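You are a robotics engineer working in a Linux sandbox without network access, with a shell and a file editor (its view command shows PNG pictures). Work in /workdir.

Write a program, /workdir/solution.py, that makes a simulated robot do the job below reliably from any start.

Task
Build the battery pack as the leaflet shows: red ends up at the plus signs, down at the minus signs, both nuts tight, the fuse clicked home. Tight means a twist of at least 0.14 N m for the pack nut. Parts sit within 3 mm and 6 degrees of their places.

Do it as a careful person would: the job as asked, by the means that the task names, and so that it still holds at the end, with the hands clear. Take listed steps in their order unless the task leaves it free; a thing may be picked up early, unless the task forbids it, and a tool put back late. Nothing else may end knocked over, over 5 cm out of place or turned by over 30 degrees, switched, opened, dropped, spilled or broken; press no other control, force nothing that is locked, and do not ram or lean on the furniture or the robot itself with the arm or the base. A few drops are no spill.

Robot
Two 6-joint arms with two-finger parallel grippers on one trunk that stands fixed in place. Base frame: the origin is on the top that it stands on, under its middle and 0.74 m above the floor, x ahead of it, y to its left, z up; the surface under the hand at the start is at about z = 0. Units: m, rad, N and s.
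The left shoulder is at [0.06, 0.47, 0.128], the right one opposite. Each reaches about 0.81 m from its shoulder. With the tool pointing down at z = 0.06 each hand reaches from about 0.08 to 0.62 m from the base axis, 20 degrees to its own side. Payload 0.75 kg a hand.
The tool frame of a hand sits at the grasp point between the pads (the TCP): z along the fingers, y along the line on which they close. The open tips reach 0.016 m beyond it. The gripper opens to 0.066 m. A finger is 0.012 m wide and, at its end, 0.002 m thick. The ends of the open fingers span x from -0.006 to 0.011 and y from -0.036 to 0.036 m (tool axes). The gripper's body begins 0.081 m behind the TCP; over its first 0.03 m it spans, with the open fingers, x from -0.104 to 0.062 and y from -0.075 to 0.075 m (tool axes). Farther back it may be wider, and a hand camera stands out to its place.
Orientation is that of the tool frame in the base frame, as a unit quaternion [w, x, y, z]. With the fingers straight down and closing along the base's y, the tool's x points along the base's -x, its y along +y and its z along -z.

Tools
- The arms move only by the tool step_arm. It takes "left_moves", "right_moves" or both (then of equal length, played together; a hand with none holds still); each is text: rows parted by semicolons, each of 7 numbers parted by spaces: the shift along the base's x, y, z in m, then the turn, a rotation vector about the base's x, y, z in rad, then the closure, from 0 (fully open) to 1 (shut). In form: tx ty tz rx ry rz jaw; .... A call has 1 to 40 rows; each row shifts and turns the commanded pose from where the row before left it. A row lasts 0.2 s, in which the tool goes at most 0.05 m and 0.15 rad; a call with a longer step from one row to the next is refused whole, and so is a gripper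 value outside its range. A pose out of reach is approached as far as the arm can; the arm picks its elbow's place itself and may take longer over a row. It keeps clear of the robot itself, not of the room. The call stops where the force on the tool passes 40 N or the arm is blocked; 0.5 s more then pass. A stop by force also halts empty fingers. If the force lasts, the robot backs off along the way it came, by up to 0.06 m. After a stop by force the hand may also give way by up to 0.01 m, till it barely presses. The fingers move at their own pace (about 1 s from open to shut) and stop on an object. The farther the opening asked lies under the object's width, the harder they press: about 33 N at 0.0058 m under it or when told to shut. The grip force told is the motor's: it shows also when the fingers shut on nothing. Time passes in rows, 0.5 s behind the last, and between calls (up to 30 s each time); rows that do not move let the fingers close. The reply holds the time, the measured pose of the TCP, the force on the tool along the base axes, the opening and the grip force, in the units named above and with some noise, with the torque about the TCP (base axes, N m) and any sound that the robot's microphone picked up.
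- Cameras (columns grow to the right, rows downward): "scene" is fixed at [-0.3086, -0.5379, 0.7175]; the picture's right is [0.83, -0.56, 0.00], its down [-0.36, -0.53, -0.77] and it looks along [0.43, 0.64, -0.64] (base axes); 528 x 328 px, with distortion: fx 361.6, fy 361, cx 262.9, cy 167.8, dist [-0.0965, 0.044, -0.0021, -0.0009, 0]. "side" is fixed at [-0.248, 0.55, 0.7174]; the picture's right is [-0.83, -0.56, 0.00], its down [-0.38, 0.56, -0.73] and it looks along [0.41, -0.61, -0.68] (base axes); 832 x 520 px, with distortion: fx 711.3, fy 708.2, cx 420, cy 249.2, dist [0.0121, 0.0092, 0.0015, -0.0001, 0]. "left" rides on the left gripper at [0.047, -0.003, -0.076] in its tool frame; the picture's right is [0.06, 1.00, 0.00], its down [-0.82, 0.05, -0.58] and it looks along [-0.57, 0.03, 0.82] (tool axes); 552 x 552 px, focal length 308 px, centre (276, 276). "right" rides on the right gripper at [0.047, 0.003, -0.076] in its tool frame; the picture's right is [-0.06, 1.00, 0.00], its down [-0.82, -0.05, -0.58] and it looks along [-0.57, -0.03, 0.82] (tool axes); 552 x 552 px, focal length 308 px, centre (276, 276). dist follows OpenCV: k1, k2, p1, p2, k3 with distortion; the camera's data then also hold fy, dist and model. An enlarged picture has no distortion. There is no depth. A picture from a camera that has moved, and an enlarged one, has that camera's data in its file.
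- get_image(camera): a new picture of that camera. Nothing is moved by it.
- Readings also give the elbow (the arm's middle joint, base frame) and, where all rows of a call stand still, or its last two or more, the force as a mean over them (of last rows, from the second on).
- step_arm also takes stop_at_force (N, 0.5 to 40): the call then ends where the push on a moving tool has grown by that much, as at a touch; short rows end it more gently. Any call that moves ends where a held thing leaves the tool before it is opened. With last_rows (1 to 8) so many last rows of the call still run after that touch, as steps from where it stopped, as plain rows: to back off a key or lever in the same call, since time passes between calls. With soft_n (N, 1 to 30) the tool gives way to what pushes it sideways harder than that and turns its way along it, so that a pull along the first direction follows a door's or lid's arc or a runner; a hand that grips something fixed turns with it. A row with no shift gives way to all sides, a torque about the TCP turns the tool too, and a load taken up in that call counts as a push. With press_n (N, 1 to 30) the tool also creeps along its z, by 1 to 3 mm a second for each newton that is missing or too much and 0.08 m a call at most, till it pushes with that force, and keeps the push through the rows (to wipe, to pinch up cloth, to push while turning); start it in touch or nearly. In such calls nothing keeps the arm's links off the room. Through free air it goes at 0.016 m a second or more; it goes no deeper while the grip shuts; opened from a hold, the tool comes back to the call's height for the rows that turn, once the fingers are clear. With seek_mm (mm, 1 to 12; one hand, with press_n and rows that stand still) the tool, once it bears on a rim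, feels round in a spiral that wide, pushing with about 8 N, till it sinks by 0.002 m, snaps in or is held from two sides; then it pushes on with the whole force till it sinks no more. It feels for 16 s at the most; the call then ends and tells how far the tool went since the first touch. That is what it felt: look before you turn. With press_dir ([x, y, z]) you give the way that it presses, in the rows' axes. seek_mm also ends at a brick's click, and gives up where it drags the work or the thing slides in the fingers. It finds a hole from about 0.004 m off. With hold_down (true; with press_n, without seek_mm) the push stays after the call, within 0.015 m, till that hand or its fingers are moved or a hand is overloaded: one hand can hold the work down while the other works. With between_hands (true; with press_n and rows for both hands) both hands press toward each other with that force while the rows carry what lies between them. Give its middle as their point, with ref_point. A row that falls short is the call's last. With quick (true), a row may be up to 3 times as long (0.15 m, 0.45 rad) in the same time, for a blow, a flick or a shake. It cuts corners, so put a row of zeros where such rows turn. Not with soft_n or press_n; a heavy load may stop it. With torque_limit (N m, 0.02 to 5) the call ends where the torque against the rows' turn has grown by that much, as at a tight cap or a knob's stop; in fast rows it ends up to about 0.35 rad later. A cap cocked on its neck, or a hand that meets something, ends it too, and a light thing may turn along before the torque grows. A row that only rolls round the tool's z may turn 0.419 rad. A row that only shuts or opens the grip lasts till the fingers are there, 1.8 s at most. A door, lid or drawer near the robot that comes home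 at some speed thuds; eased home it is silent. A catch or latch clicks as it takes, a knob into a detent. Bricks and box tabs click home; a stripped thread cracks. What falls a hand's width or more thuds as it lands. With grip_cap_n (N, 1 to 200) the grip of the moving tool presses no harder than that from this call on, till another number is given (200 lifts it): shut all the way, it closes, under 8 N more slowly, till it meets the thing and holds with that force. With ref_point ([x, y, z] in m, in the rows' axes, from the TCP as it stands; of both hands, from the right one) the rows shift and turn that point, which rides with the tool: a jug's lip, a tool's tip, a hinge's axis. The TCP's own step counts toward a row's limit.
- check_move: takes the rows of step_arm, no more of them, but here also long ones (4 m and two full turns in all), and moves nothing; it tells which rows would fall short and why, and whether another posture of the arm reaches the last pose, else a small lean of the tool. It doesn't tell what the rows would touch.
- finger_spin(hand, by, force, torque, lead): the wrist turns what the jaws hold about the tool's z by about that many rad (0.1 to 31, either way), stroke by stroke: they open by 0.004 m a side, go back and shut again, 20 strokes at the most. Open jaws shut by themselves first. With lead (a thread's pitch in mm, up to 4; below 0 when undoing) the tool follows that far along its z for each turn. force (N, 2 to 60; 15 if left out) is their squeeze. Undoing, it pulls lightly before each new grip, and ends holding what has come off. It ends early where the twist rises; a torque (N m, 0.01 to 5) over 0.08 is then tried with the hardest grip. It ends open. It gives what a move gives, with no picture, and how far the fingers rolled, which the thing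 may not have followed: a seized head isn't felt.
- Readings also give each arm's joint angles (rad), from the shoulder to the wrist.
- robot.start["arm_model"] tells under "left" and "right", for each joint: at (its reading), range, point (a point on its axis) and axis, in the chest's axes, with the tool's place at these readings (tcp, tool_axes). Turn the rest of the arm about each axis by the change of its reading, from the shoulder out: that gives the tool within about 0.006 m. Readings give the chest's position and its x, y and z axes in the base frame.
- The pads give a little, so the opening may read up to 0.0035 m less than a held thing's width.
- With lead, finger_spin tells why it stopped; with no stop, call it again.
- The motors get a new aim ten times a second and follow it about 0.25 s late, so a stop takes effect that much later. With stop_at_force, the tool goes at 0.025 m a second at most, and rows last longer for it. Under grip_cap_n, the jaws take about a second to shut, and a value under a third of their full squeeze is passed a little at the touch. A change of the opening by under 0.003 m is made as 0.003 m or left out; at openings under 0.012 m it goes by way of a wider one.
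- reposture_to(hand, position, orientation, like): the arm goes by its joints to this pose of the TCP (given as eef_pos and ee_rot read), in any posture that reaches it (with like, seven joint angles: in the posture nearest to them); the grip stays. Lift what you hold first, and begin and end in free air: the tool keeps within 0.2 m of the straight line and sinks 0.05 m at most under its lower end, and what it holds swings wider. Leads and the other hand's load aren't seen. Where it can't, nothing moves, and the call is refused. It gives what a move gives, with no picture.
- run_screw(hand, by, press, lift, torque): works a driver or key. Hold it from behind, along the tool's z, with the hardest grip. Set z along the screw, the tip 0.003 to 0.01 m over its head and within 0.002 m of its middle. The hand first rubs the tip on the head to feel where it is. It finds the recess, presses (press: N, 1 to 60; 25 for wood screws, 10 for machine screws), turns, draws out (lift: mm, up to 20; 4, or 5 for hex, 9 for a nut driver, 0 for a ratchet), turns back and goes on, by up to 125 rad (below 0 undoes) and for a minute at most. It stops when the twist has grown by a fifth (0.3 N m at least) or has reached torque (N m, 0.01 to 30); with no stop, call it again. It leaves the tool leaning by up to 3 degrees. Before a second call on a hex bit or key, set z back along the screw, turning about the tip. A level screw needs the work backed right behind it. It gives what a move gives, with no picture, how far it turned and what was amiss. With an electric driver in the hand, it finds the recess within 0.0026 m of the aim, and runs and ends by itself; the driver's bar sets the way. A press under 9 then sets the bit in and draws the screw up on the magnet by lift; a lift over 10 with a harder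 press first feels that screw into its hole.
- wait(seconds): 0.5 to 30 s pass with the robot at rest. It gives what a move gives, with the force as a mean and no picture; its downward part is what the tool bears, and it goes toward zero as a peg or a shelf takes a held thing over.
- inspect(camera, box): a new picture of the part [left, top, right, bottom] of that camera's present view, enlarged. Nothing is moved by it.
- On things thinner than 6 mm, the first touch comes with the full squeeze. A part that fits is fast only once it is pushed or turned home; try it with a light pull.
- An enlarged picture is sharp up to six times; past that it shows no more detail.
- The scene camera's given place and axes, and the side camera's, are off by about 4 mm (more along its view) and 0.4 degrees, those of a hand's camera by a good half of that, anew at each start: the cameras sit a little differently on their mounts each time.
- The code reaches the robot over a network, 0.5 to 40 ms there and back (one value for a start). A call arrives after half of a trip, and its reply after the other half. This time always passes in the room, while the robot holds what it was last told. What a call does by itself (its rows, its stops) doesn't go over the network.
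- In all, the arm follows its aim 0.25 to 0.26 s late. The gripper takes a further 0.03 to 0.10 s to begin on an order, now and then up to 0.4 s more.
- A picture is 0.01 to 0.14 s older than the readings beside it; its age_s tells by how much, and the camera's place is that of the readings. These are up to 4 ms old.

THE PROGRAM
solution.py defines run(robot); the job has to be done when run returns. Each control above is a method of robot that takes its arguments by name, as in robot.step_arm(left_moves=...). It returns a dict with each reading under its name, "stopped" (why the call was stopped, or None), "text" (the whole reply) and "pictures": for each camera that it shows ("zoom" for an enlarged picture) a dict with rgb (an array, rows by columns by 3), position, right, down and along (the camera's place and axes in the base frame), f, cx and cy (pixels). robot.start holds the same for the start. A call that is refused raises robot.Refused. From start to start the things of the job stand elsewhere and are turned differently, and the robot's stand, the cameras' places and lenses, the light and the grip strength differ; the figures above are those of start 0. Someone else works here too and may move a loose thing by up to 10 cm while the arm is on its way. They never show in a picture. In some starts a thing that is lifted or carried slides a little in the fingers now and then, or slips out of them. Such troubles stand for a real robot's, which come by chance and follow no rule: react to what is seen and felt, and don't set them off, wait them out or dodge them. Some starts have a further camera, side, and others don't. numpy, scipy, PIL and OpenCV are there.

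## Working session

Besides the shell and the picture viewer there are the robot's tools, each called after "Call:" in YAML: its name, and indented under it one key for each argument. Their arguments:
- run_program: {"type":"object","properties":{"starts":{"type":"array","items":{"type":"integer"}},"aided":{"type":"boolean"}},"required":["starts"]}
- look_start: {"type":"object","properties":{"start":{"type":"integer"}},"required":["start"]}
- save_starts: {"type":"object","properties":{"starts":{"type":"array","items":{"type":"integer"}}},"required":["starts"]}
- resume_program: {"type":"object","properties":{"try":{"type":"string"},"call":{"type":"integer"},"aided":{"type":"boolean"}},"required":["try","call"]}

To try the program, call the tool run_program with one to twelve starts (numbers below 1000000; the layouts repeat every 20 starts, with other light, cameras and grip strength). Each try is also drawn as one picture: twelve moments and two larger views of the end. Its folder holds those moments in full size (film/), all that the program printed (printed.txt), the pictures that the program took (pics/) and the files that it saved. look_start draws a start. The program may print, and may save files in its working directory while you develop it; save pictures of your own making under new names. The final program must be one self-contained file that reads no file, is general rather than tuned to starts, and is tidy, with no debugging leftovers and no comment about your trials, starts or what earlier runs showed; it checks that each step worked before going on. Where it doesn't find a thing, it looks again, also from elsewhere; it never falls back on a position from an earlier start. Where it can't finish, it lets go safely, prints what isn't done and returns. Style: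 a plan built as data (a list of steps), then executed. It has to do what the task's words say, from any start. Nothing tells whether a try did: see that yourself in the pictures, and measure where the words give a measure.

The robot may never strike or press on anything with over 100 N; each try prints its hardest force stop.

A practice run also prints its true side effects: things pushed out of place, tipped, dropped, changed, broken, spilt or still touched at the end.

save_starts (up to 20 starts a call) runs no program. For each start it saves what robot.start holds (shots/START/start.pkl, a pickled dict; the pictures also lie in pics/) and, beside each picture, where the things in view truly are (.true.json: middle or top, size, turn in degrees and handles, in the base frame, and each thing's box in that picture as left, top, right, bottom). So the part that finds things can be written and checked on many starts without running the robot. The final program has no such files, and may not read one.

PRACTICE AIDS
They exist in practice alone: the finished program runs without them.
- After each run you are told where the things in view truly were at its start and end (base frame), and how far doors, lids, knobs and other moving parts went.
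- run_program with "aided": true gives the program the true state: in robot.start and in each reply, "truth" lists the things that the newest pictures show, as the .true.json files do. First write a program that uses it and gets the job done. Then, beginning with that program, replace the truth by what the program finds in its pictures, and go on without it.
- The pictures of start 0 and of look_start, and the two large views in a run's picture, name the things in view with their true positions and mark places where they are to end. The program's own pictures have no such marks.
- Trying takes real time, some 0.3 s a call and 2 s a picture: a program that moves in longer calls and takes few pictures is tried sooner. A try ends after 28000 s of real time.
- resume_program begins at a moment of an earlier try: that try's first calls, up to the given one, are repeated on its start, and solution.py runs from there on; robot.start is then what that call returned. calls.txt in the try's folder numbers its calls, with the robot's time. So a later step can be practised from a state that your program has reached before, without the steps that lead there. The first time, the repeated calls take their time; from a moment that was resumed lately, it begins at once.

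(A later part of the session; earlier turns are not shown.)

```bash
cd /workdir/dev; cat src/h_work.py src/g_scene.py
```

```text
# ---------------------------------------------------------------- travelling and looking

STAND_OFF = 0.04
FITTED = (4, 4, 3, 0.3, 0.3, 0.3)
TRAVEL_ROOM, WIDE_ROOM = 0.006, 0.02
# Places to look from, for the left hand (the right one's are mirrored): position, yaw and pitch in degrees.
OVERVIEWS = [((0.25, 0.18, 0.3), 0, 0), ((0.07, 0.18, 0.3), 0, 0)]
SIDE_VIEWS = [((0.16, 0.27, 0.2), -70, 10), ((0.3, 0.27, 0.22), -110, 10), ((0.2, 0.04, 0.22), 60, 0),
              ((0.1, 0.1, 0.24), -130, 0), ((0.3, 0.36, 0.25), 0, 0), ((0.0, 0.22, 0.25), -150, 0)]
HOLDER_VIEWS = [((0.0, 0.12, 0.155), -90, 34), ((0.03, 0.07, 0.16), -126, 0), ((-0.06, 0.04, 0.16), -23, 0)]


def backed(T, distance):
    return T @ pose((0, 0, -distance))


def raised(T, height):
    return shifted(T, height * EZ)


def level(T):
    return flat(*T[:2, 3], 0, yaw_of(T))


def looking(arm, position, yaw, pitch, origin=(0, 0, 0)):
    """A tool pose with the fingers down, leaning forward by pitch, mirrored for the right hand."""
    sign = arm.chain.sign
    return pose(np.array(position) * (1, sign, 1) + origin,
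                about_z(sign * yaw * DEG) @ about_y(-pitch * DEG) @ fingers_down(0))


class Traveller(Body):
    """The robot with what it knows of the table: it finds clear ways and looks for things."""

    def __init__(self, robot):
        super().__init__(robot)
        self.scene = Scene()
        self.holder, self.mishaps, self.dice = self.scene.holder, 0, np.random.default_rng(0)

    def whim(self):
        """A chance cost that grows with each mishap, so that a step is not tried in the same way again and again."""
        return 0.4 * self.mishaps * self.dice.random()

    def room(self, arm, tool, width, without=(), load=None, apart=None):
        """The spare room round a hand at a tool pose, and round a load given as (thing, grip).

        apart is the other hand as (tool pose, width); without it that hand is taken to be out of the way.
        """
        hand = Hand.at(width)
        points, needs = hand.skin, hand.room
        if load:
            points = np.vstack([points, apply(load[1], load[0].kind.skin)])
            needs, without = np.r_[needs, np.zeros(len(load[0].kind.skin))], (*without, load[0])
        points = apply(tool, points)
        distance = self.scene.distance(points, without)
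        if apart:
            distance = np.minimum(distance, Hand.at(apart[1]).shape.distance(apply(inv(apart[0]), points)))
        return float(np.min(distance - needs))

    def room_at(self, arm, q, width):
        other, load = self.other(arm), (arm.load, arm.grip) if arm.load else None
        if not arm.chain.clears_trunk(q):
            return -0.01
        return self.room(arm, arm.chain.tool(q), width, load=load, apart=(other.tool, other.width))

    def routes(self, arm, goal):
        """Ways to some joint angles: direct, by way of higher places, and by way of the arm's resting place."""
        yield [arm.sweep(goal)]
        here, there = arm.tool, arm.chain.tool(goal)
        for by_rest, height in itertools.product((0, 1), (0.1, 0.14, 0.18, 0.23, 0.3)):
            up = arm.line(raised(here, max(0.0, height - here[2, 3])))
            down = arm.line(raised(there, max(0.0, height - there[2, 3])), goal)
            if up and down:
                stops = [up[-1], *[self.resting(arm)] * by_rest, down[-1]]
                paths = [up, *(arm.sweep(b, a) for a, b in zip(stops, stops[1:])), down[::-1]]
                yield [path for path in paths if np.abs(path[-1] - path[0]).max() > 0.004] or paths

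    def travel(self, arm, goal, opening=None, make_way=True):
        """Take a hand to a pose by a clear way, its empty fingers going to an opening; the other hand makes way."""
        q = arm.chain.solve(goal)
        if q is None:
            raise Blocked(f"the {arm.side} arm does not reach")
        other, width = self.other(arm), max(arm.width, opening or 0)
        if make_way and (norm((other.tool - goal)[:2, 3]) < 0.25 or other.tool[1, 3] * other.chain.sign < 0.08):
            self.rest(other)
        ends = [(arm.chain.tool(end), min(TRAVEL_ROOM, self.room_at(arm, end, width) - 0.001)) for end in (arm.joints, q)]

        def needed(stop, most):
            tool = arm.chain.tool(stop)
            return min(most, *(room + 0.15 * max(0.0, norm((tool - T)[:3, 3]) - 0.02) for T, room in ends))

        for most in (WIDE_ROOM, TRAVEL_ROOM):
            for route in self.routes(arm, q):
                if all(self.room_at(arm, stop, width) >= needed(stop, most) for path in route for stop in path[1:]):
                    if opening:
                        arm.jaw = 1 - opening / OPENING
                    return self.follow({arm: route})
        raise Blocked(f"no way is clear for the {arm.side} hand")

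    def resting(self, arm):
        return arm.chain.solve(looking(arm, (0.15, 0.28, 0.24), -40, 0))

    def rest(self, arm, make_way=True):
        """Take a hand to its resting place; where the other one is in its way, that one goes first."""
        if np.abs(arm.joints - self.resting(arm)).max() > 0.1:
            try:
                self.travel(arm, arm.chain.tool(self.resting(arm)), make_way=False)
            except Blocked:
                if not make_way:
                    raise
                self.rest(self.other(arm), False)
                self.rest(arm, False)

    def tour(self, places, arms):
        """Pictures from each place that an arm can get to."""
        for place, arm in itertools.product(places, arms):
            try:
                self.travel(arm, looking(arm, *place), None if arm.load else OPENING)
            except Blocked:
                continue
            yield arm, self.view(arm)

    def sight_fingers(self, calibration, arm, view):
        edges, bare, along = finger_edges(arm.width), copy.copy(view), view.camera[:3, 2]
        bare.cover = []
        guesses = snap(bare, edges, [shifted(arm.tool, along * depth * MM) for depth in (-6, -3, 0, 3, 6)], 0.008, along)
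        found = best_of(fit(bare, edges, T, (4, 4, 4, 0.3, 0.3, 0.3), arm.tool) for T in guesses)
        keep("fingers", bare, [(edges, found.pose)])  #dev
        if found.share > 0.8:
            calibration.add_fingers(arm, view, found)

    def calibrate(self):
        """Find the arms' true joint angles and cameras from pictures of their fingers and of the holder."""
        calibration, holder, found = Calibration(self.arms), self.holder, Fit(np.eye(4))
        for arm, view in self.tour(OVERVIEWS + SIDE_VIEWS, self.arms):
            if not calibration.has_fingers(arm):
                self.sight_fingers(calibration, arm, view)
            found = found if found.merit > 0.7 else spot_holder(view)
            if found.merit > 0.7 and all(map(calibration.has_fingers, self.arms)):
                break
        else:
            raise Trouble("the holder or the fingers are not seen")
        holder.pose, holder.sure, misfit = level(found.pose), True, np.inf
        for arm in self.arms:
            reach = 0.05
            for place in HOLDER_VIEWS:
                self.travel(arm, looking(arm, *place, origin=holder.pose[:3, 3]))
                view = self.view(arm, np.vstack([holder.corners + step * reach for step in (EX + EY, -EX - EY, EX - EY, EY - EX)]))
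                found = refine(view, holder.shape, [holder.pose @ flat(0, 0, 0, turn * DEG) for turn in range(-8, 9, 4)], reach, ROUGH)
                if found.merit < 0.7:
                    view = self.view(arm)
                    found = spot_holder(view)
                keep("calibrate", view, [(holder.shape, found.pose)])  #dev
                if found.merit < 0.65:
                    raise Trouble("the holder is not where it was")
                calibration.add(arm, view, found)
                misfit, holder.pose, reach = calibration.solve(), calibration.thing, 0.02
                trace("  calibrate", arm.side, found.share, found.count, "misfit", misfit, arm.offsets / DEG, holder.pose[:2, 3] / MM)  #dev
        if misfit > 6:
            raise Trouble("the pictures of the holder disagree")

    def survey(self, *wanted):
        """Find all things anew; look on from other places while one of the wanted kinds is not found."""
        scene, held = self.scene, [arm.load for arm in self.arms]
        for thing in scene.things:
            thing.sure = thing in held or (thing.sure and thing.kind in WHITE_THINGS)
        views = [view for _, view in self.tour(OVERVIEWS, self.arms)]
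        if not all(map(scene.found, WHITE_THINGS)):
            scene.find_white_things(views)
        others = self.tour(SIDE_VIEWS, self.arms[::-1])
        while views:
            for kind in (self.holder.kind, *LOOSE):
                scene.search(views, kind)
            for view in views:  #dev
                keep("survey", view, [(t.shape, t.pose) for t in scene.things if t.sure])  #dev
            lacking = [kind for kind in wanted if len(scene.found(kind)) < len(scene.all(kind))]
            views = [view for _, view in itertools.islice(others, 1 if lacking or not self.holder.sure else 0)]
        if not self.holder.sure or not scene.found(LEAFLET):
            raise Trouble("the holder or the leaflet is not seen")
        scene.floor = 0.0

    def sight(self, arm, thing, view=None, reach=0.008, spread=None):
        """Measure from near by where a thing lies."""
        kind, last = thing.kind, level(thing.pose) if thing is self.holder else thing.pose
        view = view or self.view(arm, thing.corners)
        view = view.behind(self.scene.cover(thing if thing in self.scene.things else self.holder))
        guesses = [pose(last[:3, 3], about_z(turn * DEG) @ last[:3, :3]) for turn in (0, -3, 3, -7, 7)[:1 if kind.round else 5]]
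        spread = spread or (kind.spread if thing in self.scene.things else FITTED)
        found = refine(view, kind.shape, guesses, reach, spread)
        if found.merit < 0.65:
            found = best_of([found, refine(view, kind.shape, [*guesses, found.pose], max(2 * reach, kind.reach), spread)])
        trace("  sight", str(thing), found.share, found.count, "moved", gap_between(thing.pose, found.pose) * np.repeat([1e3, 57.3], 3), found.pose[:3, 3] / MM)  #dev
        keep("sight " + str(thing), view, [(kind.shape, found.pose)])  #dev
        thing.sure = found.merit > 0.4
        if not thing.sure:
            self.scene.misses.append((kind, last[:2, 3]))
            raise Trouble(f"the {thing} is not where it was")
        thing.pose = found.pose
        for holding in self.arms:
            if holding.load is thing:
                holding.grip = inv(holding.tool) @ found.pose
        return found

    def sight_load(self, arm):
        """Measure how a thing sits in the fingers."""
        thing = arm.load
        view, tool = self.view(arm, thing.corners).behind(self.scene.cover(thing)), arm.tool
        pinch, spread, axes = tool @ pose((0, 0, TIP - arm.grasp.depth / 2)), (2, 2, 0.5, 1.5, 1, 3), tool[:3, [2, 0, 1]]
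        found = refine(view, thing.shape, [thing.pose], 0.002, spread, axes)
        if found.merit < 0.7:
            swung = [pinch @ pose(matrix=about_y(turn * DEG)) @ inv(pinch) @ thing.pose for turn in range(-30, 31, 5)]
            slid = refine(view, thing.shape, swung, 0.012, spread, axes)
            found = slid if slid.merit > found.merit + 0.12 else found
        trace("  in hand", str(thing), found.share, found.count, "off", (np.kron(np.eye(2), tool[:3, :3].T) @ gap_between(thing.pose, found.pose)) * np.repeat([1e3, 57.3], 3), arm.width)  #dev
        keep("in hand " + str(thing), view, [(thing.shape, found.pose)])  #dev
        if found.merit < 0.35:
            raise Trouble(f"the {thing} is not seen in the fingers")
        thing.pose, arm.grip = found.pose, inv(arm.tool) @ found.pose
# ---------------------------------------------------------------- finding the things

SEEN, PLAINLY_SEEN = 0.5, 0.8
ROUGH = (30, 30, 20, 4, 4, 20)


class Thing:
    """A thing, where it was last seen (pose), whether it is still taken to be there (sure), and if it has fallen."""

    def __init__(self, kind):
        self.kind, self.pose, self.sure, self.fallen = kind, None, False, False

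    def __str__(self):
        return self.kind.name

    @property
    def shape(self):
        return self.kind.shape

    @property
    def corners(self):
        return apply(self.pose, self.shape.corners)


def on_table(points):
    return (np.abs(points[..., 1]) < 0.55) & (points[..., 0] > -0.25) & (points[..., 0] < 0.62)


def spots(view, kind):
    """Where on the table the kind's colours show together, the largest patches first (pixels)."""
    hue, saturation, value = cv2.split(cv2.cvtColor(view.blurred(0.6) / 255, cv2.COLOR_RGB2HSV))
    size = kind.reach * view.scale(view.on_level(view.centre * (1, 0.5), 0))
    masks = [((hue - first) % 360 < last - first) & (saturation > least) & (value > 0.12)
             for first, last, least in map(HUES.get, kind.colours)]
    mass = np.min([cv2.GaussianBlur(mask.astype(np.float32), (0, 0), max(0.4 * size, 1.0)) for mask in masks], axis=0)
    peaks = np.argwhere((mass >= cv2.dilate(mass, np.ones((5, 5)))) & (mass > 0.2 / len(masks) ** 2))
    peaks = peaks[np.argsort(-mass[tuple(peaks.T)])][:, ::-1].astype(float)
    places = view.on_level(peaks, apply(kind.rests[0][0], kind.mark)[2] if kind.reach > 0.02 else 0.01)
    margin = 0.005 * np.array([EX, -EX, EY, -EY, 0 * EX]) * (kind.reach < 0.02)
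    chosen = []
    for pixel in peaks[np.all([view.shows(places + step) for step in margin], axis=0) & on_table(places)]:
        if all(norm(pixel - other) > size for other in chosen):
            chosen.append(pixel)
    return chosen


def refine(view, shape, guesses, reach, spread, axes=np.eye(3)):
    """The best fit of a shape that lies within reach of one of the guessed poses, square to the axes' z."""
    fits = []
    for T in snap(view, shape, guesses, reach, axes[:, 2])[:2]:
        wide = np.clip(0.003 * view.scale(T[:3, 3]), 4, 14)
        fits.append((fit(view, shape, T, spread, reaches=(*np.geomspace(wide, 2, 5), 2), axes=axes), T))
    found, T = max(fits, key=lambda pair: pair[0].merit, default=(Fit(guesses[0]), None))
    if min(spread[3:5]) >= 4 and found.share > 0.2:
        found = polish(view, shape, found, spread, T, [spread[3] * share for share in (1.0, 0.45, 0.2)])
    return found


def identify(view, kind, pixel, spread):
    """The best fit of a kind of thing whose colours show at this pixel."""
    fits = []
    for rest in kind.rests:
        marks = [apply(T, kind.mark) for T in rest]
        guesses = [shifted(T, view.on_level(pixel, mark[2]) - mark) for T, mark in zip(rest, marks)]
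        fits.append(refine(view, kind.shape, guesses, kind.reach, spread))
    found = best_of(fits)
    if 0.3 < found.merit < PLAINLY_SEEN:
        found = best_of([found, refine(view, kind.shape, [found.pose], kind.reach, spread)])
    return found if found.count > 25 else Fit(found.pose)


def spot_holder(view):
    """The best fit of the holder anywhere in a picture whose camera's pose is only roughly known."""
    return best_of(identify(view, HOLDER, pixel, ROUGH) for pixel in spots(view, HOLDER)[:4])


def find_white(views, kind):
    """The best fit of a large white thing, tried where the table looks whitest."""
    fits = []
    grid = np.array([(x, y, 0) for x in np.arange(0.05, 0.6, 0.03) for y in np.arange(-0.36, 0.37, 0.03)])
    for view in views:
        if kind is LEAFLET:
            places = [(x, y, 0) for x in np.arange(0.25, 0.56, 0.075) for y in np.arange(-0.2, 0.21, 0.1)]
        else:
            whiteness = view.sample(view.project(grid)[None], 18.0)[0] @ WHITE
            places = [grid[np.argmax(whiteness * view.shows(grid))]]
        guesses = [shifted(T, place) for place in places for T in kind.rests[0][1::3]]
        guesses = [T for T in guesses if view.exposure(kind.shape, T) > 0.3]
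        for T in snap(view, kind.shape, guesses, 0.07)[:2] if guesses else ():
            turned = [T @ flat(0, 0, 0, turn * DEG) for turn in range(-8, 9, 2)]
            fits.append(refine(view, kind.shape, turned, 0.015, kind.spread))
    return max(fits, key=lambda found: found.share * np.sqrt(found.count), default=Fit(np.eye(4)))


class Scene:
    """What is known of the things on the table.

    Anything unknown lies below floor; misses lists (kind, place) wherever a near look did not find a thing.
    """

    def __init__(self):
        self.things = [Thing(kind) for kind in (*WHITE_THINGS, HOLDER, *LOOSE) for _ in range(kind.count)]
        self.holder, self.floor, self.misses = self.all(HOLDER)[0], 0.1, []

    def all(self, kind):
        return [thing for thing in self.things if thing.kind is kind]

    def found(self, kind):
        return [thing for thing in self.all(kind) if thing.sure]

    def cover(self, *without):
        return [(FIXTURES, np.eye(4))] + [(thing.shape, thing.pose) for thing in self.things if thing.sure
                                          and thing not in without and thing.kind not in (CELL_TRAY, LID_TRAY)]

    def distance(self, points, without=(), floor=True):
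        """How far each point is from the table and the things on it."""
        distance = np.minimum(points[:, 2] - self.floor if floor else np.inf, FIXTURES.distance(points))
        for thing in self.things:
            if thing not in without and thing.pose is not None:
                distance = np.minimum(distance, thing.shape.distance(apply(inv(thing.pose), points)))
        return distance

    def find_white_things(self, views):
        for kind in WHITE_THINGS:
            cover = [(thing.shape, thing.pose) for thing in self.things if thing.sure and thing.kind is not kind]
            found, (thing,) = find_white([view.behind(cover) for view in views], kind), self.all(kind)
            trace("  white", kind.name, found.share, found.count, found.pose[:3, 3] / MM, yaw_of(found.pose) / DEG)  #dev
            if found.merit > SEEN:
                thing.pose, thing.sure = found.pose, True

    def likeliest(self, views, kind, spread, tried):
        """The best fit of a kind wherever its colours show and no known thing accounts for that."""
        fits = []
        for view in views:
            free = view.behind(self.cover())
            for pixel in spots(free, kind)[:kind.count + 3]:
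                if (view, *pixel) not in tried:
                    tried[(view, *pixel)] = identify(free, kind, pixel, spread)
                    found = tried[(view, *pixel)]  #dev
                    trace("  try", kind.name, pixel, found.merit, found.count, found.pose[:3, 3] / MM, found.pose[2, 2])  #dev
                found = tried[(view, *pixel)]
                doubts = sum(of is kind and norm(found.pose[:2, 3] - place) < 0.012 for of, place in self.misses)
                fits.append((found.merit - 0.15 * doubts, found.pose))
                if fits[-1][0] > PLAINLY_SEEN:
                    return fits[-1]
        return max(fits, key=lambda pair: pair[0], default=(0, None))

    def search(self, views, kind, spread=None):
        """Look for the missing things of a kind."""
        tried = {}
        while missing := [thing for thing in self.all(kind) if not thing.sure]:
            merit, T = self.likeliest(views, kind, spread or kind.spread, tried)
            if merit < SEEN:
                return
            thing = min(missing, key=lambda one: 0.1 if one.pose is None else norm((one.pose - T)[:3, 3]))
            thing.pose, thing.sure = T, True
            thing.merit = merit  #dev
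```

```bash
cd /workdir/dev; cat src/f_parts.py src/a_geom.py
```

```text
# ---------------------------------------------------------------- the parts (mm, each in its own frame)

SOCKETS = [(x, y) for y in (12, -12) for x in (0, -24, 24)]
POSTS = [(-52, 0), (52, 0)]
ON_SIDE, ON_FACE, OVER = rot(90 * DEG * EY), rot(90 * DEG * EX), rot(180 * DEG * EX)

# Colours as ranges of hue (degrees) with the least saturation.
HUES = {"red": (-22, 14, 0.3), "orange": (14, 38, 0.3), "yellow": (36, 64, 0.3), "green": (105, 165, 0.42),
        "blue": (203, 250, 0.38)}


def is_plus(x, y):
    return (x == 0) == (y > 0)


def post_end(x, y, start):
    return Rod(x, y, (start, 92.2), 2.47, ANY, (), 1), disc(x, y, 93.6, 1.56, ANY, 1)


def holder_shape():
    pieces = [bevelled((-62, 62), (-30, 30), (0, 8), 1.6, DARK, foot=False)]
    for x, y in SOCKETS:
        rim, paint, side = *((RED_RIM, RED) if is_plus(x, y) else (BLUE_RIM, BLUE)), np.sign(y)
        label = [(x + dx, 26.33 * side, z) for dx, z in ((-9.25, 9.85), (9.25, 9.85), (9.25, 25.9), (-9.25, 25.9))]
        pieces += [Rod(x, y, (6, 26.7), 12.1), disc(x, y, 28, 12.18, rim, 3), disc(x, y, 26.8, 9.2, minus(rim), 3),
                   polygon(label, paint, 4, side * EY)]
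    for x, y in POSTS:
        pieces += [Rod(x, y, (20, 74), 3.4, ANY, (), 3), *post_end(x, y, 76)]
    return Shape(*pieces, box((-36, 36), (-26, -24.5), (6, 27.9)), box((-36, 36), (24.5, 26), (6, 27.9)))


def cell_shape():
    return Shape(Rod(0, 0, (-31.35, 9.3), 9.1, GREEN, (0,)), Rod(0, 0, (9.3, 31.15), 9.1, RED, (1,)), band(9.3, 9.1, RED),
                 disc(0, 0, 31.85, 6.98, minus(RED)), disc(0, 0, -32.5, 6.83, minus(GREEN)))


def plate_shape():
    strips = [patch((x - 5.2, x + 5.2), (-18.2, 18.2), 0.2, NOT_BLUE) for x in (-24, 0, 24)]
    dots = [disc(x, y, 0.4, 2.84, YELLOW) for x, y in SOCKETS]
    holes = [disc(x, y, 0, 2.8, NOT_BLUE, 1) for x, y in POSTS]
    return Shape(box((-62, 62), (-27, 27), (-3.2, 0), BLUE), box((-36, 36), (-24, 24), (-9.5, -3.2)), *strips, *dots, *holes)


def board_shape():
    chips = [box((x - 5, x + 5), (y - 4, y + 4), (0, 2), NOT_GREEN, 2) for x in (-29, 29) for y in (-11, 11)]
    holes = [disc(x, y, 0, 2.97, ANY, 1) for x, y in POSTS]
    return Shape(box((-62, 62), (-21, 21), (-3.2, 0), GREEN), box((-11.55, 11.55), (-13.65, -4.35), (0, 9), NOT_GREEN, 2),
                 box((-7.5, 7.5), (9, 17), (0, 9), YELLOW, 2), *chips, *holes)


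def nut_shape():
    return Shape(Rod(0, 0, (-10.1, 0), 9.62, RED, gap=1.5), Rod(0, 0, (-13, -10.1), 6), disc(0, 0, 0, 2.76, (-1, 0.3, 0.3), 0.8))


def fuse_shape():
    return Shape(bevelled((-9.45, 9.45), (-2.5, 2.5), (-12, 0), 0.75, ORANGE, 1), box((-7.5, 7.5), (-0.4, 0.4), (-20, -12)))


def tray_shape(x, y, *fittings):
    rims = [box(xs, ys, (0, 9)) for side in (-1, 1)
            for xs, ys in (((side * x, side * (x - 3)), (-y, y)), ((-x, x), (side * y, side * (y - 3))))]
    return Shape(box((-x, x), (-y, y), (0, 4)), *rims, *fittings, patch((-x, x), (-y, y), 9.2, WHITE, 6))


def leaflet_shape():
    face = [(0, -210, 0), (178, -210, 256), (178, 210, 256), (0, 210, 0)]
    return Shape(Solid(face + [(193, -210, 0), (193, 210, 0)]), polygon(np.array(face) - (0.5, 0, 0), WHITE, 10))


def lying(z, matrix=np.eye(3), turns=1, arc=360, middle=0):
    """The poses in which a thing rests at a height (mm), at so many turns about the vertical."""
    yaws = middle + arc * ((np.arange(turns) + 0.5) / turns - 0.5)
    return [pose((0, 0, z * MM), rot(yaw * DEG * EZ) @ matrix) for yaw in yaws]


class Grasp:
    """A way to hold a thing: the fingers pass point going along approach, by depth, and close on width (all mm)."""

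    def __init__(self, point, approach, closing, depth, width, gap, middle=PAD_MIDDLE / MM, cost=0.0):
        across = np.cross(closing, approach)
        self.pose = pose((np.array(point) + approach * (depth - TIP / MM) - across * middle) * MM,
                         np.c_[across, closing, approach])
        self.depth, self.width, self.cost = depth * MM, width * MM, cost
        self.opening = min(OPENING, (width + 2 * gap) * MM)


def around(count):
    return [rot(2 * np.pi * k / count * EZ) for k in range(count)]


def cell_grasps():
    ends = [Grasp((0, 0, 32.5 * end), -end * EZ, spin @ EY, 13, 18, 5, 2) for end in (1, -1) for spin in around(24)]
    sides = [Grasp((0, 0, along), spin @ about_y(lean * DEG) @ EX, way * spin @ EY, 6, 18, 6, cost=2 + abs(lean) / 30)
             for spin in around(12) for way in (1, -1) for along, lean in ((-12, 0), (12, 0), (-16, -30), (16, 30))]
    return ends + sides


def grasps_across(points, depth, width, gap):
    """From above, closing along y, either way round; the first point is the best."""
    return [Grasp(point, -EZ, way * EY, depth, width, gap, cost=0.3 * bool(rank))
            for rank, point in enumerate(points) for way in (1, -1)]


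class Kind:
    """What a kind of thing looks like, how it lies and how it is held.

    It is sought where its colours show at mark, within reach of that, in each of its rests; it may be rise higher or
    lower than such a rest and lean by so many degrees. Turned about its z by a turn over folds it is the same.
    """

    def __init__(self, name, shape, rests, count=1, colours="", mark=(0, 0, 0), reach=0, rise=1.0, lean=0.2, folds=1,
                 grasps=()):
        self.name, self.shape, self.rests, self.count, self.colours = name, shape, rests, count, colours.split()
        self.mark, self.reach, self.spread = np.array(mark) * MM, reach * MM, (30, 30, rise, lean, lean, 20)
        self.turns, self.grasps = [pose(matrix=spin) for spin in around(folds)], grasps
        self.skin, self.round, self.wide = shape.skin(4 * MM) if grasps else None, folds > 2, shape.radius > 0.05

    def joined(self, part, T):
        """This kind with a part fixed to it; a wide part, which covers it, is from then on what it is found by."""
        whole = copy.copy(self)
        whole.shape = Shape(*self.shape.pieces, Placed(part.shape, T, part.wide))
        if part.wide:
            whole.colours, whole.mark, whole.reach = part.colours, apply(T, part.mark), part.reach
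        return whole


LEAFLET = Kind("leaflet", leaflet_shape(), [lying(0, turns=9, arc=36)])
CELL_TRAY = Kind("cell tray", tray_shape(80, 85, *(Rod(x, y, (4, 18), 12.5) for x in (-35, 35) for y in (-50, 0, 50))),
                 [lying(0, turns=15, arc=75)])
LID_TRAY = Kind("lid tray", tray_shape(105, 90, box((-79, -69), (-62, -38), (4, 12)),
                                       *(box((-28, 3), (y - 2.5, y + 2.5), (4, 16)) for y in (-35, 35))),
                [lying(0, turns=15, arc=75)])
HOLDER = Kind("holder", holder_shape(), [lying(0, turns=36)], 1, "red blue", (0, 0, 25), 30, 0.7,
              grasps=[Grasp((way * x, 0, 26), -EZ, way * EY, 12, 52, 7, cost=cost)
                      for way in (1, -1) for x, cost in ((18, 0), (-24, 0.5))])
CELL = Kind("cell", cell_shape(), [lying(35), lying(11, ON_SIDE, 24), lying(33, OVER)], 6, "red", (0, 0, 25), 12, 2.5, 3, 24, cell_grasps())
PLATE = Kind("plate", plate_shape(), [lying(14, turns=24, arc=180)], 1, "blue", (0, 0, 0), 40, 2.5, 3, 2,
             grasps_across([(x, 0, 0) for x in (0, -20, 20)], 6.5, 54, 6))
BOARD = Kind("board", board_shape(), [lying(14, turns=36)], 1, "yellow", (0, 13, 7), 8, 5, 8,
             grasps=grasps_across([(0, 1.7, 9)], 7, 30.7, 5))
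NUT = Kind("nut", nut_shape(), [lying(16)], 2, "red", (0, 0, -3), 8, 2.5, 12, 24,
           [Grasp((0, 0, 0), -EZ, spin @ EY, 8, 20, 4, 0) for spin in around(24)])
FUSE = Kind("fuse", fuse_shape(), [lying(24, turns=18, arc=180)], 1, "orange", (0, 0, -3), 6, 1, 1.5, 2,
            grasps_across([(0, 0, 0)], 8, 5, 5))
WHITE_THINGS, LOOSE = (LEAFLET, LID_TRAY, CELL_TRAY), (CELL, BOARD, PLATE, NUT, FUSE)
FIXTURES = Shape(Rod(0, 0, (0, 45), 58), Rod(0, 0, (45, 115), 42),
                 Solid([(x + dx, dy, z) for x, z in ((0, 110), (-300, 500)) for dx in (-30, 30) for dy in (-25, 25)]),
                 *(Rod(60, y, zs, radius) for y in (-470, 470) for zs, radius in (((0, 15), 108), ((15, 190), 70))))
import contextlib
import copy
import itertools

import cv2
import numpy as np
from scipy.spatial import ConvexHull
from scipy.spatial.transform import Rotation

MM = 1e-3
DEG = np.pi / 180
EX, EY, EZ = np.eye(3)


# ---------------------------------------------------------------- geometry

def rot(vector):
    return cv2.Rodrigues(np.array(vector, float))[0]


def rotvec(matrix):
    return Rotation.from_matrix(matrix).as_rotvec()


def pose(position=(0, 0, 0), matrix=np.eye(3)):
    T = np.eye(4)
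    T[:3, :3], T[:3, 3] = matrix, position
    return T


def flat(x, y, z=0.0, yaw=0.0):
    return pose((x, y, z), rot(yaw * EZ))


def inv(T):
    return pose(-T[:3, :3].T @ T[:3, 3], T[:3, :3].T)


def apply(T, points):
    return np.asarray(points, float) @ T[:3, :3].T + T[:3, 3]


def nudge(six):
    return pose(six[:3], rot(six[3:]))


def six_of(T):
    return np.r_[T[:3, 3], rotvec(T[:3, :3])]


def gap_between(A, B):
    """The shift and the turn, along the base's axes, that take pose A to pose B."""
    return np.r_[B[:3, 3] - A[:3, 3], rotvec(B[:3, :3] @ A[:3, :3].T)]


def within(shifts, turns):
    """A tolerance, given in mm and degrees."""
    return np.r_[np.array(shifts) * MM, np.array(turns) * DEG]


def twists(T, points, axes):
    """How a frame shifts and turns, along its own axes, when it is turned about each of these lines."""
    return np.vstack([T[:3, :3].T @ np.cross(axes, T[:3, 3] - points).T, T[:3, :3].T @ np.transpose(axes)])


def carried(T):
    """How a frame at T shifts and turns, along its own axes, with a nudge of the frame that carries it."""
    return np.hstack([np.vstack([T[:3, :3].T, np.zeros((3, 3))]), twists(T, np.zeros(3), np.eye(3))])


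def shifted(T, shift):
    return pose(T[:3, 3] + shift, T[:3, :3])


def unit(v):
    return np.asarray(v, float) / max(np.linalg.norm(v), 1e-12)


def norm(v):
    return float(np.linalg.norm(v))


def wrap(angle):
    return (angle + np.pi) % (2 * np.pi) - np.pi


def yaw_of(T):
    return float(np.arctan2(T[1, 0], T[0, 0]))


def angle_between(a, b):
    return float(np.arccos(np.clip(unit(a) @ unit(b), -1, 1)))


def swing(a, b):
    """The least rotation that takes direction a to direction b."""
    axis = np.cross(a, b)
    if norm(axis) < 1e-9:
        axis = np.cross(a, EX if abs(unit(a)[0]) < 0.9 else EY)
    return rot(unit(axis) * angle_between(a, b))


def between(A, B, share):
    turn = rotvec(B[:3, :3] @ A[:3, :3].T)
    return pose(A[:3, 3] + share * (B[:3, 3] - A[:3, 3]), rot(share * turn) @ A[:3, :3])


def fingers_down(yaw):
    """Tool axes with the fingers down and the hand's camera looking along yaw."""
    return rot(yaw * EZ) @ np.diag([-1.0, 1.0, -1.0])
```

```bash
cd /workdir/dev; cat src/d_body.py; cat hook.py build.py ed.py st.py
```

```text
# ---------------------------------------------------------------- the robot's body

JOINTS = [0, 1, 3, 4, 5, 6]
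LOWEST = np.array([-3.0, -1.75, 0.1, -2.88, 0.33, -2.88])
HIGHEST = np.array([3.0, 1.16, 3.04, 2.88, 2.05, 2.88])
UPPER_ARM, FOREARM, HAND = np.array([0.05955, 0, 0.3]), 0.3, 0.1997
TRUNK_FOOT, TRUNK_WAY = np.array([0, 0, 0.11]), unit(np.array([-0.3, 0, 0.39]))
OPENING = 0.066
TIP = 0.016
PAD_MIDDLE = 0.0034
MOUNTS = {"left": nudge([0.047, -0.003, -0.076, -0.49044, -0.46129, 1.45982]),
          "right": nudge([0.047, 0.003, -0.076, -0.46907, -0.49763, 1.57467])}


def about_y(angle):
    c, s = np.cos(angle), np.sin(angle)
    return np.array([[c, 0, s], [0, 1, 0], [-s, 0, c]])


def about_z(angle):
    c, s = np.cos(angle), np.sin(angle)
    return np.array([[c, -s, 0], [s, c, 0], [0, 0, 1]])


class Chain:
    """Kinematics of one arm: waist, shoulder, elbow, forearm roll, wrist pitch, wrist roll."""

    def __init__(self, side):
        self.sign = 1 if side == "left" else -1
        self.shoulder = np.array([0.06, 0.47 * self.sign, 0.128])

    def frames(self, q):
        """The tool's pose, and a point on each joint's axis with that axis."""
        upper = about_z(-self.sign * q[0]) @ about_y(q[1])
        fore = upper @ about_y(q[2])
        hand = fore @ about_z(-self.sign * q[3]) @ about_y(q[4])
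        elbow = self.shoulder + upper @ UPPER_ARM
        wrist = elbow + FOREARM * fore[:, 2]
        points = np.array([self.shoulder, self.shoulder, elbow, wrist, wrist, wrist])
        axes = np.array([-self.sign * EZ, upper[:, 1], upper[:, 1], -self.sign * fore[:, 2], hand[:, 1],
                         -self.sign * hand[:, 2]])
        return pose(wrist + HAND * hand[:, 2], hand @ about_z(-self.sign * q[5])), points, axes

    def tool(self, q):
        return self.frames(q)[0]

    def jacobian(self, q, point=(0, 0, 0)):
        T, points, axes = self.frames(q)
        return np.vstack([np.cross(axes, apply(T, point) - points).T, axes.T])

    def solve(self, T):
        """The joint angles for this pose, with the elbow up and the wrist bent forward, or None."""
        wrist = T[:3, 3] - HAND * T[:3, 2] - self.shoulder
        upper, bend = norm(UPPER_ARM), np.arctan2(UPPER_ARM[0], UPPER_ARM[2])
        cosine = (wrist @ wrist - upper ** 2 - FOREARM ** 2) / (2 * upper * FOREARM)
        if abs(cosine) > 0.96:
            return None
        heading, fold = np.arctan2(wrist[1], wrist[0]), np.arccos(cosine)
        lift = np.arctan2(norm(wrist[:2]), wrist[2]) - np.arctan2(FOREARM * np.sin(fold), upper + FOREARM * cosine)
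        rest = (about_z(heading) @ about_y(lift + fold)).T @ T[:3, :3]
        first, pitch = np.arctan2(rest[1, 2], rest[0, 2]), np.arccos(np.clip(rest[2, 2], -1, 1))
        last = yaw_of((about_z(first) @ about_y(pitch)).T @ rest)
        q = np.array([-self.sign * heading, lift - bend, fold + bend, -self.sign * first, pitch, -self.sign * last])
        return q if np.all((q > LOWEST) & (q < HIGHEST)) and (wrist[0] > 0.08 or self.clears_trunk(q)) else None

    def clears_trunk(self, q):
        """Tells if the forearm keeps its distance from the robot's own leaning trunk."""
        forearm = np.linspace(*self.frames(q)[1][2:4], 12)
        return np.linalg.norm(np.cross(forearm - TRUNK_FOOT, TRUNK_WAY), axis=1).min() > 0.115

    def gravity(self, q):
        """A rough measure of the weight's torque on each joint (N m)."""
        T, points, axes = self.frames(q)
        masses = ((0.7, (points[1] + points[2]) / 2, 2), (0.7, (points[2] + points[3]) / 2, 3),
                  (0.7, apply(T, (0, 0, -0.12)), 6))
        return sum(np.sum(np.cross(at - points, -9.81 * mass * EZ) * axes, axis=1) * (np.arange(6) < carriers)
                   for mass, at, carriers in masses)

    def strain(self, q):
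        """How awkward a posture is: it grows near the ends of the joints' ranges and of the arm's reach."""
        spare = np.minimum(q - LOWEST, HIGHEST - q)
        return float(np.sum(np.clip(1 - spare / 0.3, 0, 1) ** 2) + np.clip((1.2 - q[2]) / 0.5, 0, 2) ** 2)


def finger_corners(width):
    """The corners of the three lengths of each finger (mm, tool frame)."""
    levels = ((16, -2, 9, 0, 2.5), (-14, -13.5, 15, 2.7, 15.5), (-38, -19, 20, 5.5, 28), (-81, -25, 28, 7, 42))
    rings = [[(x, y, z) for x in (x0, x1) for y in (y0, y1)] for z, x0, x1, y0, y1 in levels]
    return [(np.array(a + b) + (0, width / MM / 2, 0)) * (1, side, 1)
            for side in (-1, 1) for a, b in zip(rings, rings[1:])]


PALM = [box((-40, 40), (-75, 75), (-120, -81)), box((-108, -40), (-24, 24), (-150, -81)),
        box((35, 65), (-15, 15), (-110, -68)), box((-40, 40), (-40, 40), (-230, -120))]


class Hand:
    """A hand at one opening: its shape, what its fingers hide, and its skin with the room that each point needs."""

    made = {}

    def __init__(self, width):
        fingers = [Solid(corners) for corners in finger_corners(width)]
        self.shape = Shape(*fingers, *PALM)
        self.cover = Shape(*(Solid(c + 1.2 * np.sign(c - c.mean(0))) for c in finger_corners(width)))
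        self.skin = np.vstack([piece.skin(gap * MM) for piece, gap in zip(self.shape.solids, (2.5, 5, 8) * 2 + (10,) * 4)])
        self.room = np.clip(0.08 * (0.006 - self.skin[:, 2]), 0, 0.008)

    @classmethod
    def at(cls, width):
        key = int(round(width / MM))
        if key not in cls.made:
            cls.made[key] = cls(key * MM)
        return cls.made[key]


def finger_edges(width):
    """The edges of the finger ends that a hand's camera sees against whatever lies behind."""
    rows = []
    for side in (-1, 1):
        near, far, back, outer, root = ((x * MM, side * (width / 2 + y * MM), z * MM) for x, y, z in (
            (8.4, 0, 16), (-1.5, 0, 16), (-12.7, 3.2, -14), (8.4, 2.06, 16), (14.4, 14.9, -14)))
        rows += [straight_edge(near, far, -EZ, DARK, 0.7 * MM), straight_edge(far, back, EX + side * EY, DARK, 1.5 * MM),
                 straight_edge(outer, root, -EX - EZ, DARK, 1.5 * MM)]
    return Shape(Mark(np.vstack(rows)))


# ---- dev harness
import pickle, time
np.set_printoptions(precision=2, suppress=True, linewidth=200)
_LOG = dict(calls=[], views=[], t=0, n=0)
def trace(*a):
    with open('trace.txt', 'a') as f: print(f"[{_LOG['n']:3d} {_LOG['t']:5.0f}]", *[round(float(x), 3) if isinstance(x, (float, np.floating)) else x for x in a], file=f)
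def keep(label, view, items, **more):
    ok = cv2.imencode('.png', view.rgb.astype(np.uint8)[:, :, ::-1])[1].tobytes()
    _LOG['views'].append(dict(label=label, n=_LOG['n'], rgb=ok, f=view.f, cx=view.centre[0] + .5, cy=view.centre[1] + .5, camera=view.camera,
        items=[(T, [a for a in find_edges(view, s, T, 2)]) for s, T in items], cover=[T for _, T in view.cover], width=getattr(view, 'width', .066), **more))
class _Proxy:
    def __init__(s, r): s._r = r; s.start = r.start; s.Refused = r.Refused; s.truth = r.start.get('truth')
    def __getattr__(s, name):
        def f(**k):
            r = getattr(s._r, name)(**k); _LOG['n'] += 1; _LOG['t'] = r.get('time', _LOG['t'])
            if r.get('truth'): s.truth = r['truth']
            _LOG['calls'].append(dict(name=name, args=k, reply={a: b for a, b in r.items() if a != 'pictures'}))
            extra = [l for l in r['text'].split('\n') if not l.startswith(('time', 'left_', 'right_', 'left joints', 'right joints', 'chest'))]
            if name not in ('get_image', 'inspect') and (extra or r['stopped']): trace('   >>', name, r['stopped'], extra)
            return r
        return f
_run = run
def run(robot):
    t0 = time.time()
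    try: _run(_Proxy(robot))
    finally:
        pickle.dump(_LOG, open('log.pkl', 'wb')); trace('real', time.time() - t0, 'cpu', time.process_time())
def truth(robot, name):
    return [t for t in robot.truth if t['name'] == name]

import io, base64
class _P(pickle.Pickler):
    def persistent_id(s, o):
        if isinstance(o, _Proxy): return 'robot'
        if isinstance(o, Kind) and o in _KINDS: return ('kind', _KINDS.index(o))
        if isinstance(o, Grasp):
            for i, k in enumerate(_KINDS):
                if o in k.grasps: return ('grasp', i, k.grasps.index(o))
        if isinstance(o, type) and o.__name__ in globals() and globals()[o.__name__] is o and o.__module__ == Kind.__module__: return ('class', o.__name__)
    def reducer_override(s, o):
        if type(o).__module__ == Kind.__module__ and not isinstance(o, type) and hasattr(o, '__dict__') and not callable(o): return (object.__new__, (type(o),), o.__dict__)
        return NotImplemented
_KINDS = [*WHITE_THINGS, HOLDER, *LOOSE]
def checkpoint(job, number, words):
    trace('==== step', number, words)
    reply, job.reply = job.reply, None; f = io.BytesIO(); _P(f).dump((job, number)); job.reply = reply
    _LOG.setdefault('states', {})[number] = (_LOG['n'], f.getvalue())
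    pickle.dump(_LOG, open('log.pkl', 'wb'))
def load_state(data, robot):
    class U(pickle.Unpickler):
        def persistent_load(s, p): return robot if p == 'robot' else globals()[p[1]] if p[0] == 'class' else _KINDS[p[1]] if p[0] == 'kind' else _KINDS[p[1]].grasps[p[2]]
    return U(io.BytesIO(data)).load()
def resumed(robot):
    if RESUME is None: return Job(robot), 0
    _LOG['n'] = RESUME[0]; job, number = load_state(base64.b64decode(RESUME[1]), robot); job.reply = robot.start
    return job, number

def say(job, arm, *w):
    r = job.reply; trace('  ', *w, 'F', r[arm.side + '_force'], 'w', arm.width, 'tip', apply(inv(job.holder.pose) @ arm.tool, (0, 0, TIP)) / MM, 'lean', arm.tool[:2, 2] / DEG, 'lag', (arm.aimed - arm.read) / DEG)
def truly(job, *names): return [(t['name'][-6:], [round(1000 * c) for c in t['centre']], t['yaw'], t['tilt']) for t in job.robot.truth or () if any(n in t['name'] for n in names)]
def log_lag(arm, before, ways):
    _LOG.setdefault('lags', []).append(dict(n=_LOG['n'], side=arm.side, before=before, ways=ways, read=arm.read.copy(), joints=arm.joints, aimed=arm.aimed.copy(), aim=arm.aim.copy(), bias=arm.bias.copy(), lead=arm.lead(arm.joints, ways)))
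import glob,sys,re,os,pickle,base64
# build.py [extra.py ...] [final] [last=N] [from=RUN:STEP]
here=os.path.dirname(os.path.abspath(__file__))
final='final' in sys.argv; opt=dict(a.split('=') for a in sys.argv[1:] if '=' in a)
parts=[open(f).read().strip('\n') for f in sorted(glob.glob(here+'/src/*.py'))]+[open(here+'/'+f).read() for f in sys.argv[1:] if f.endswith('.py')]
s='\n\n\n'.join(parts)+'\n'
if final: s=''.join(l for l in s.splitlines(True) if not l.rstrip().endswith('#dev'))
else:
    R=None
    if 'from' in opt:
        run,step=opt['from'].split(':'); d=sorted(glob.glob(here+'/../runs/'+run+'*'))[0]; n,data=pickle.load(open(d+'/log.pkl','rb'))['states'][int(step)]; R=(n,base64.b64encode(data).decode()); print('resume',os.path.basename(d),'call',n)
    s+=open(here+'/hook.py').read()+f"LAST={opt.get('last')}\nRESUME={R!r}\n"
compile(s,'solution.py','exec'); open(here+'/../solution.py','w').write(s); print(len(s.splitlines()),'lines')
import glob
def sub(old,new,count=1):
    hits=[f for f in sorted(glob.glob('/workdir/dev/src/*.py'))+['/workdir/dev/hook.py'] if old in open(f).read()]
    assert len(hits)==1,(hits,old[:60]); s=open(hits[0]).read(); assert count==0 or s.count(old)==count,(s.count(old),old[:60]); open(hits[0],'w').write(s.replace(old,new))
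def redo(start,end,new):
    """replace from the text start up to (not including) the text end"""
    hits=[f for f in sorted(glob.glob('/workdir/dev/src/*.py')) if start in open(f).read()]
    assert len(hits)==1,(hits,start); s=open(hits[0]).read(); assert s.count(start)==1,start; i=s.index(start); j=s.index(end,i+len(start)) if end else len(s); open(hits[0],'w').write(s[:i]+new+s[j:])
# st.py RUNPREFIX : per start, per step: entering attempts, time, troubles
import sys,glob,re
for d in sorted(glob.glob('/workdir/runs/'+sys.argv[1]+'*')):
    steps=[];
    for l in open(d+'/trace.txt'):
        m=re.match(r'\[\s*(\d+)\s+(\d+)\] ==== step (\d+)',l)
        if m: steps.append(dict(k=int(m[3]),t=int(m[2]),e=0,tr=0,s=0))
        elif steps:
            steps[-1]['e']+=' entered ' in l; steps[-1]['tr']+='TROUBLE' in l; steps[-1]['s']+=(' stroke ' in l)+(' twists ' in l)
    print(d.split('_')[-1].ljust(10),' '.join(f"{a['k']}:{b['t']-a['t']}"+('e%d'%a['e'] if a['e']>1 else '')+('s%d'%a['s'] if a['s'] else '')+'!'*a['tr'] for a,b in zip(steps,steps[1:]+steps[-1:])))
```

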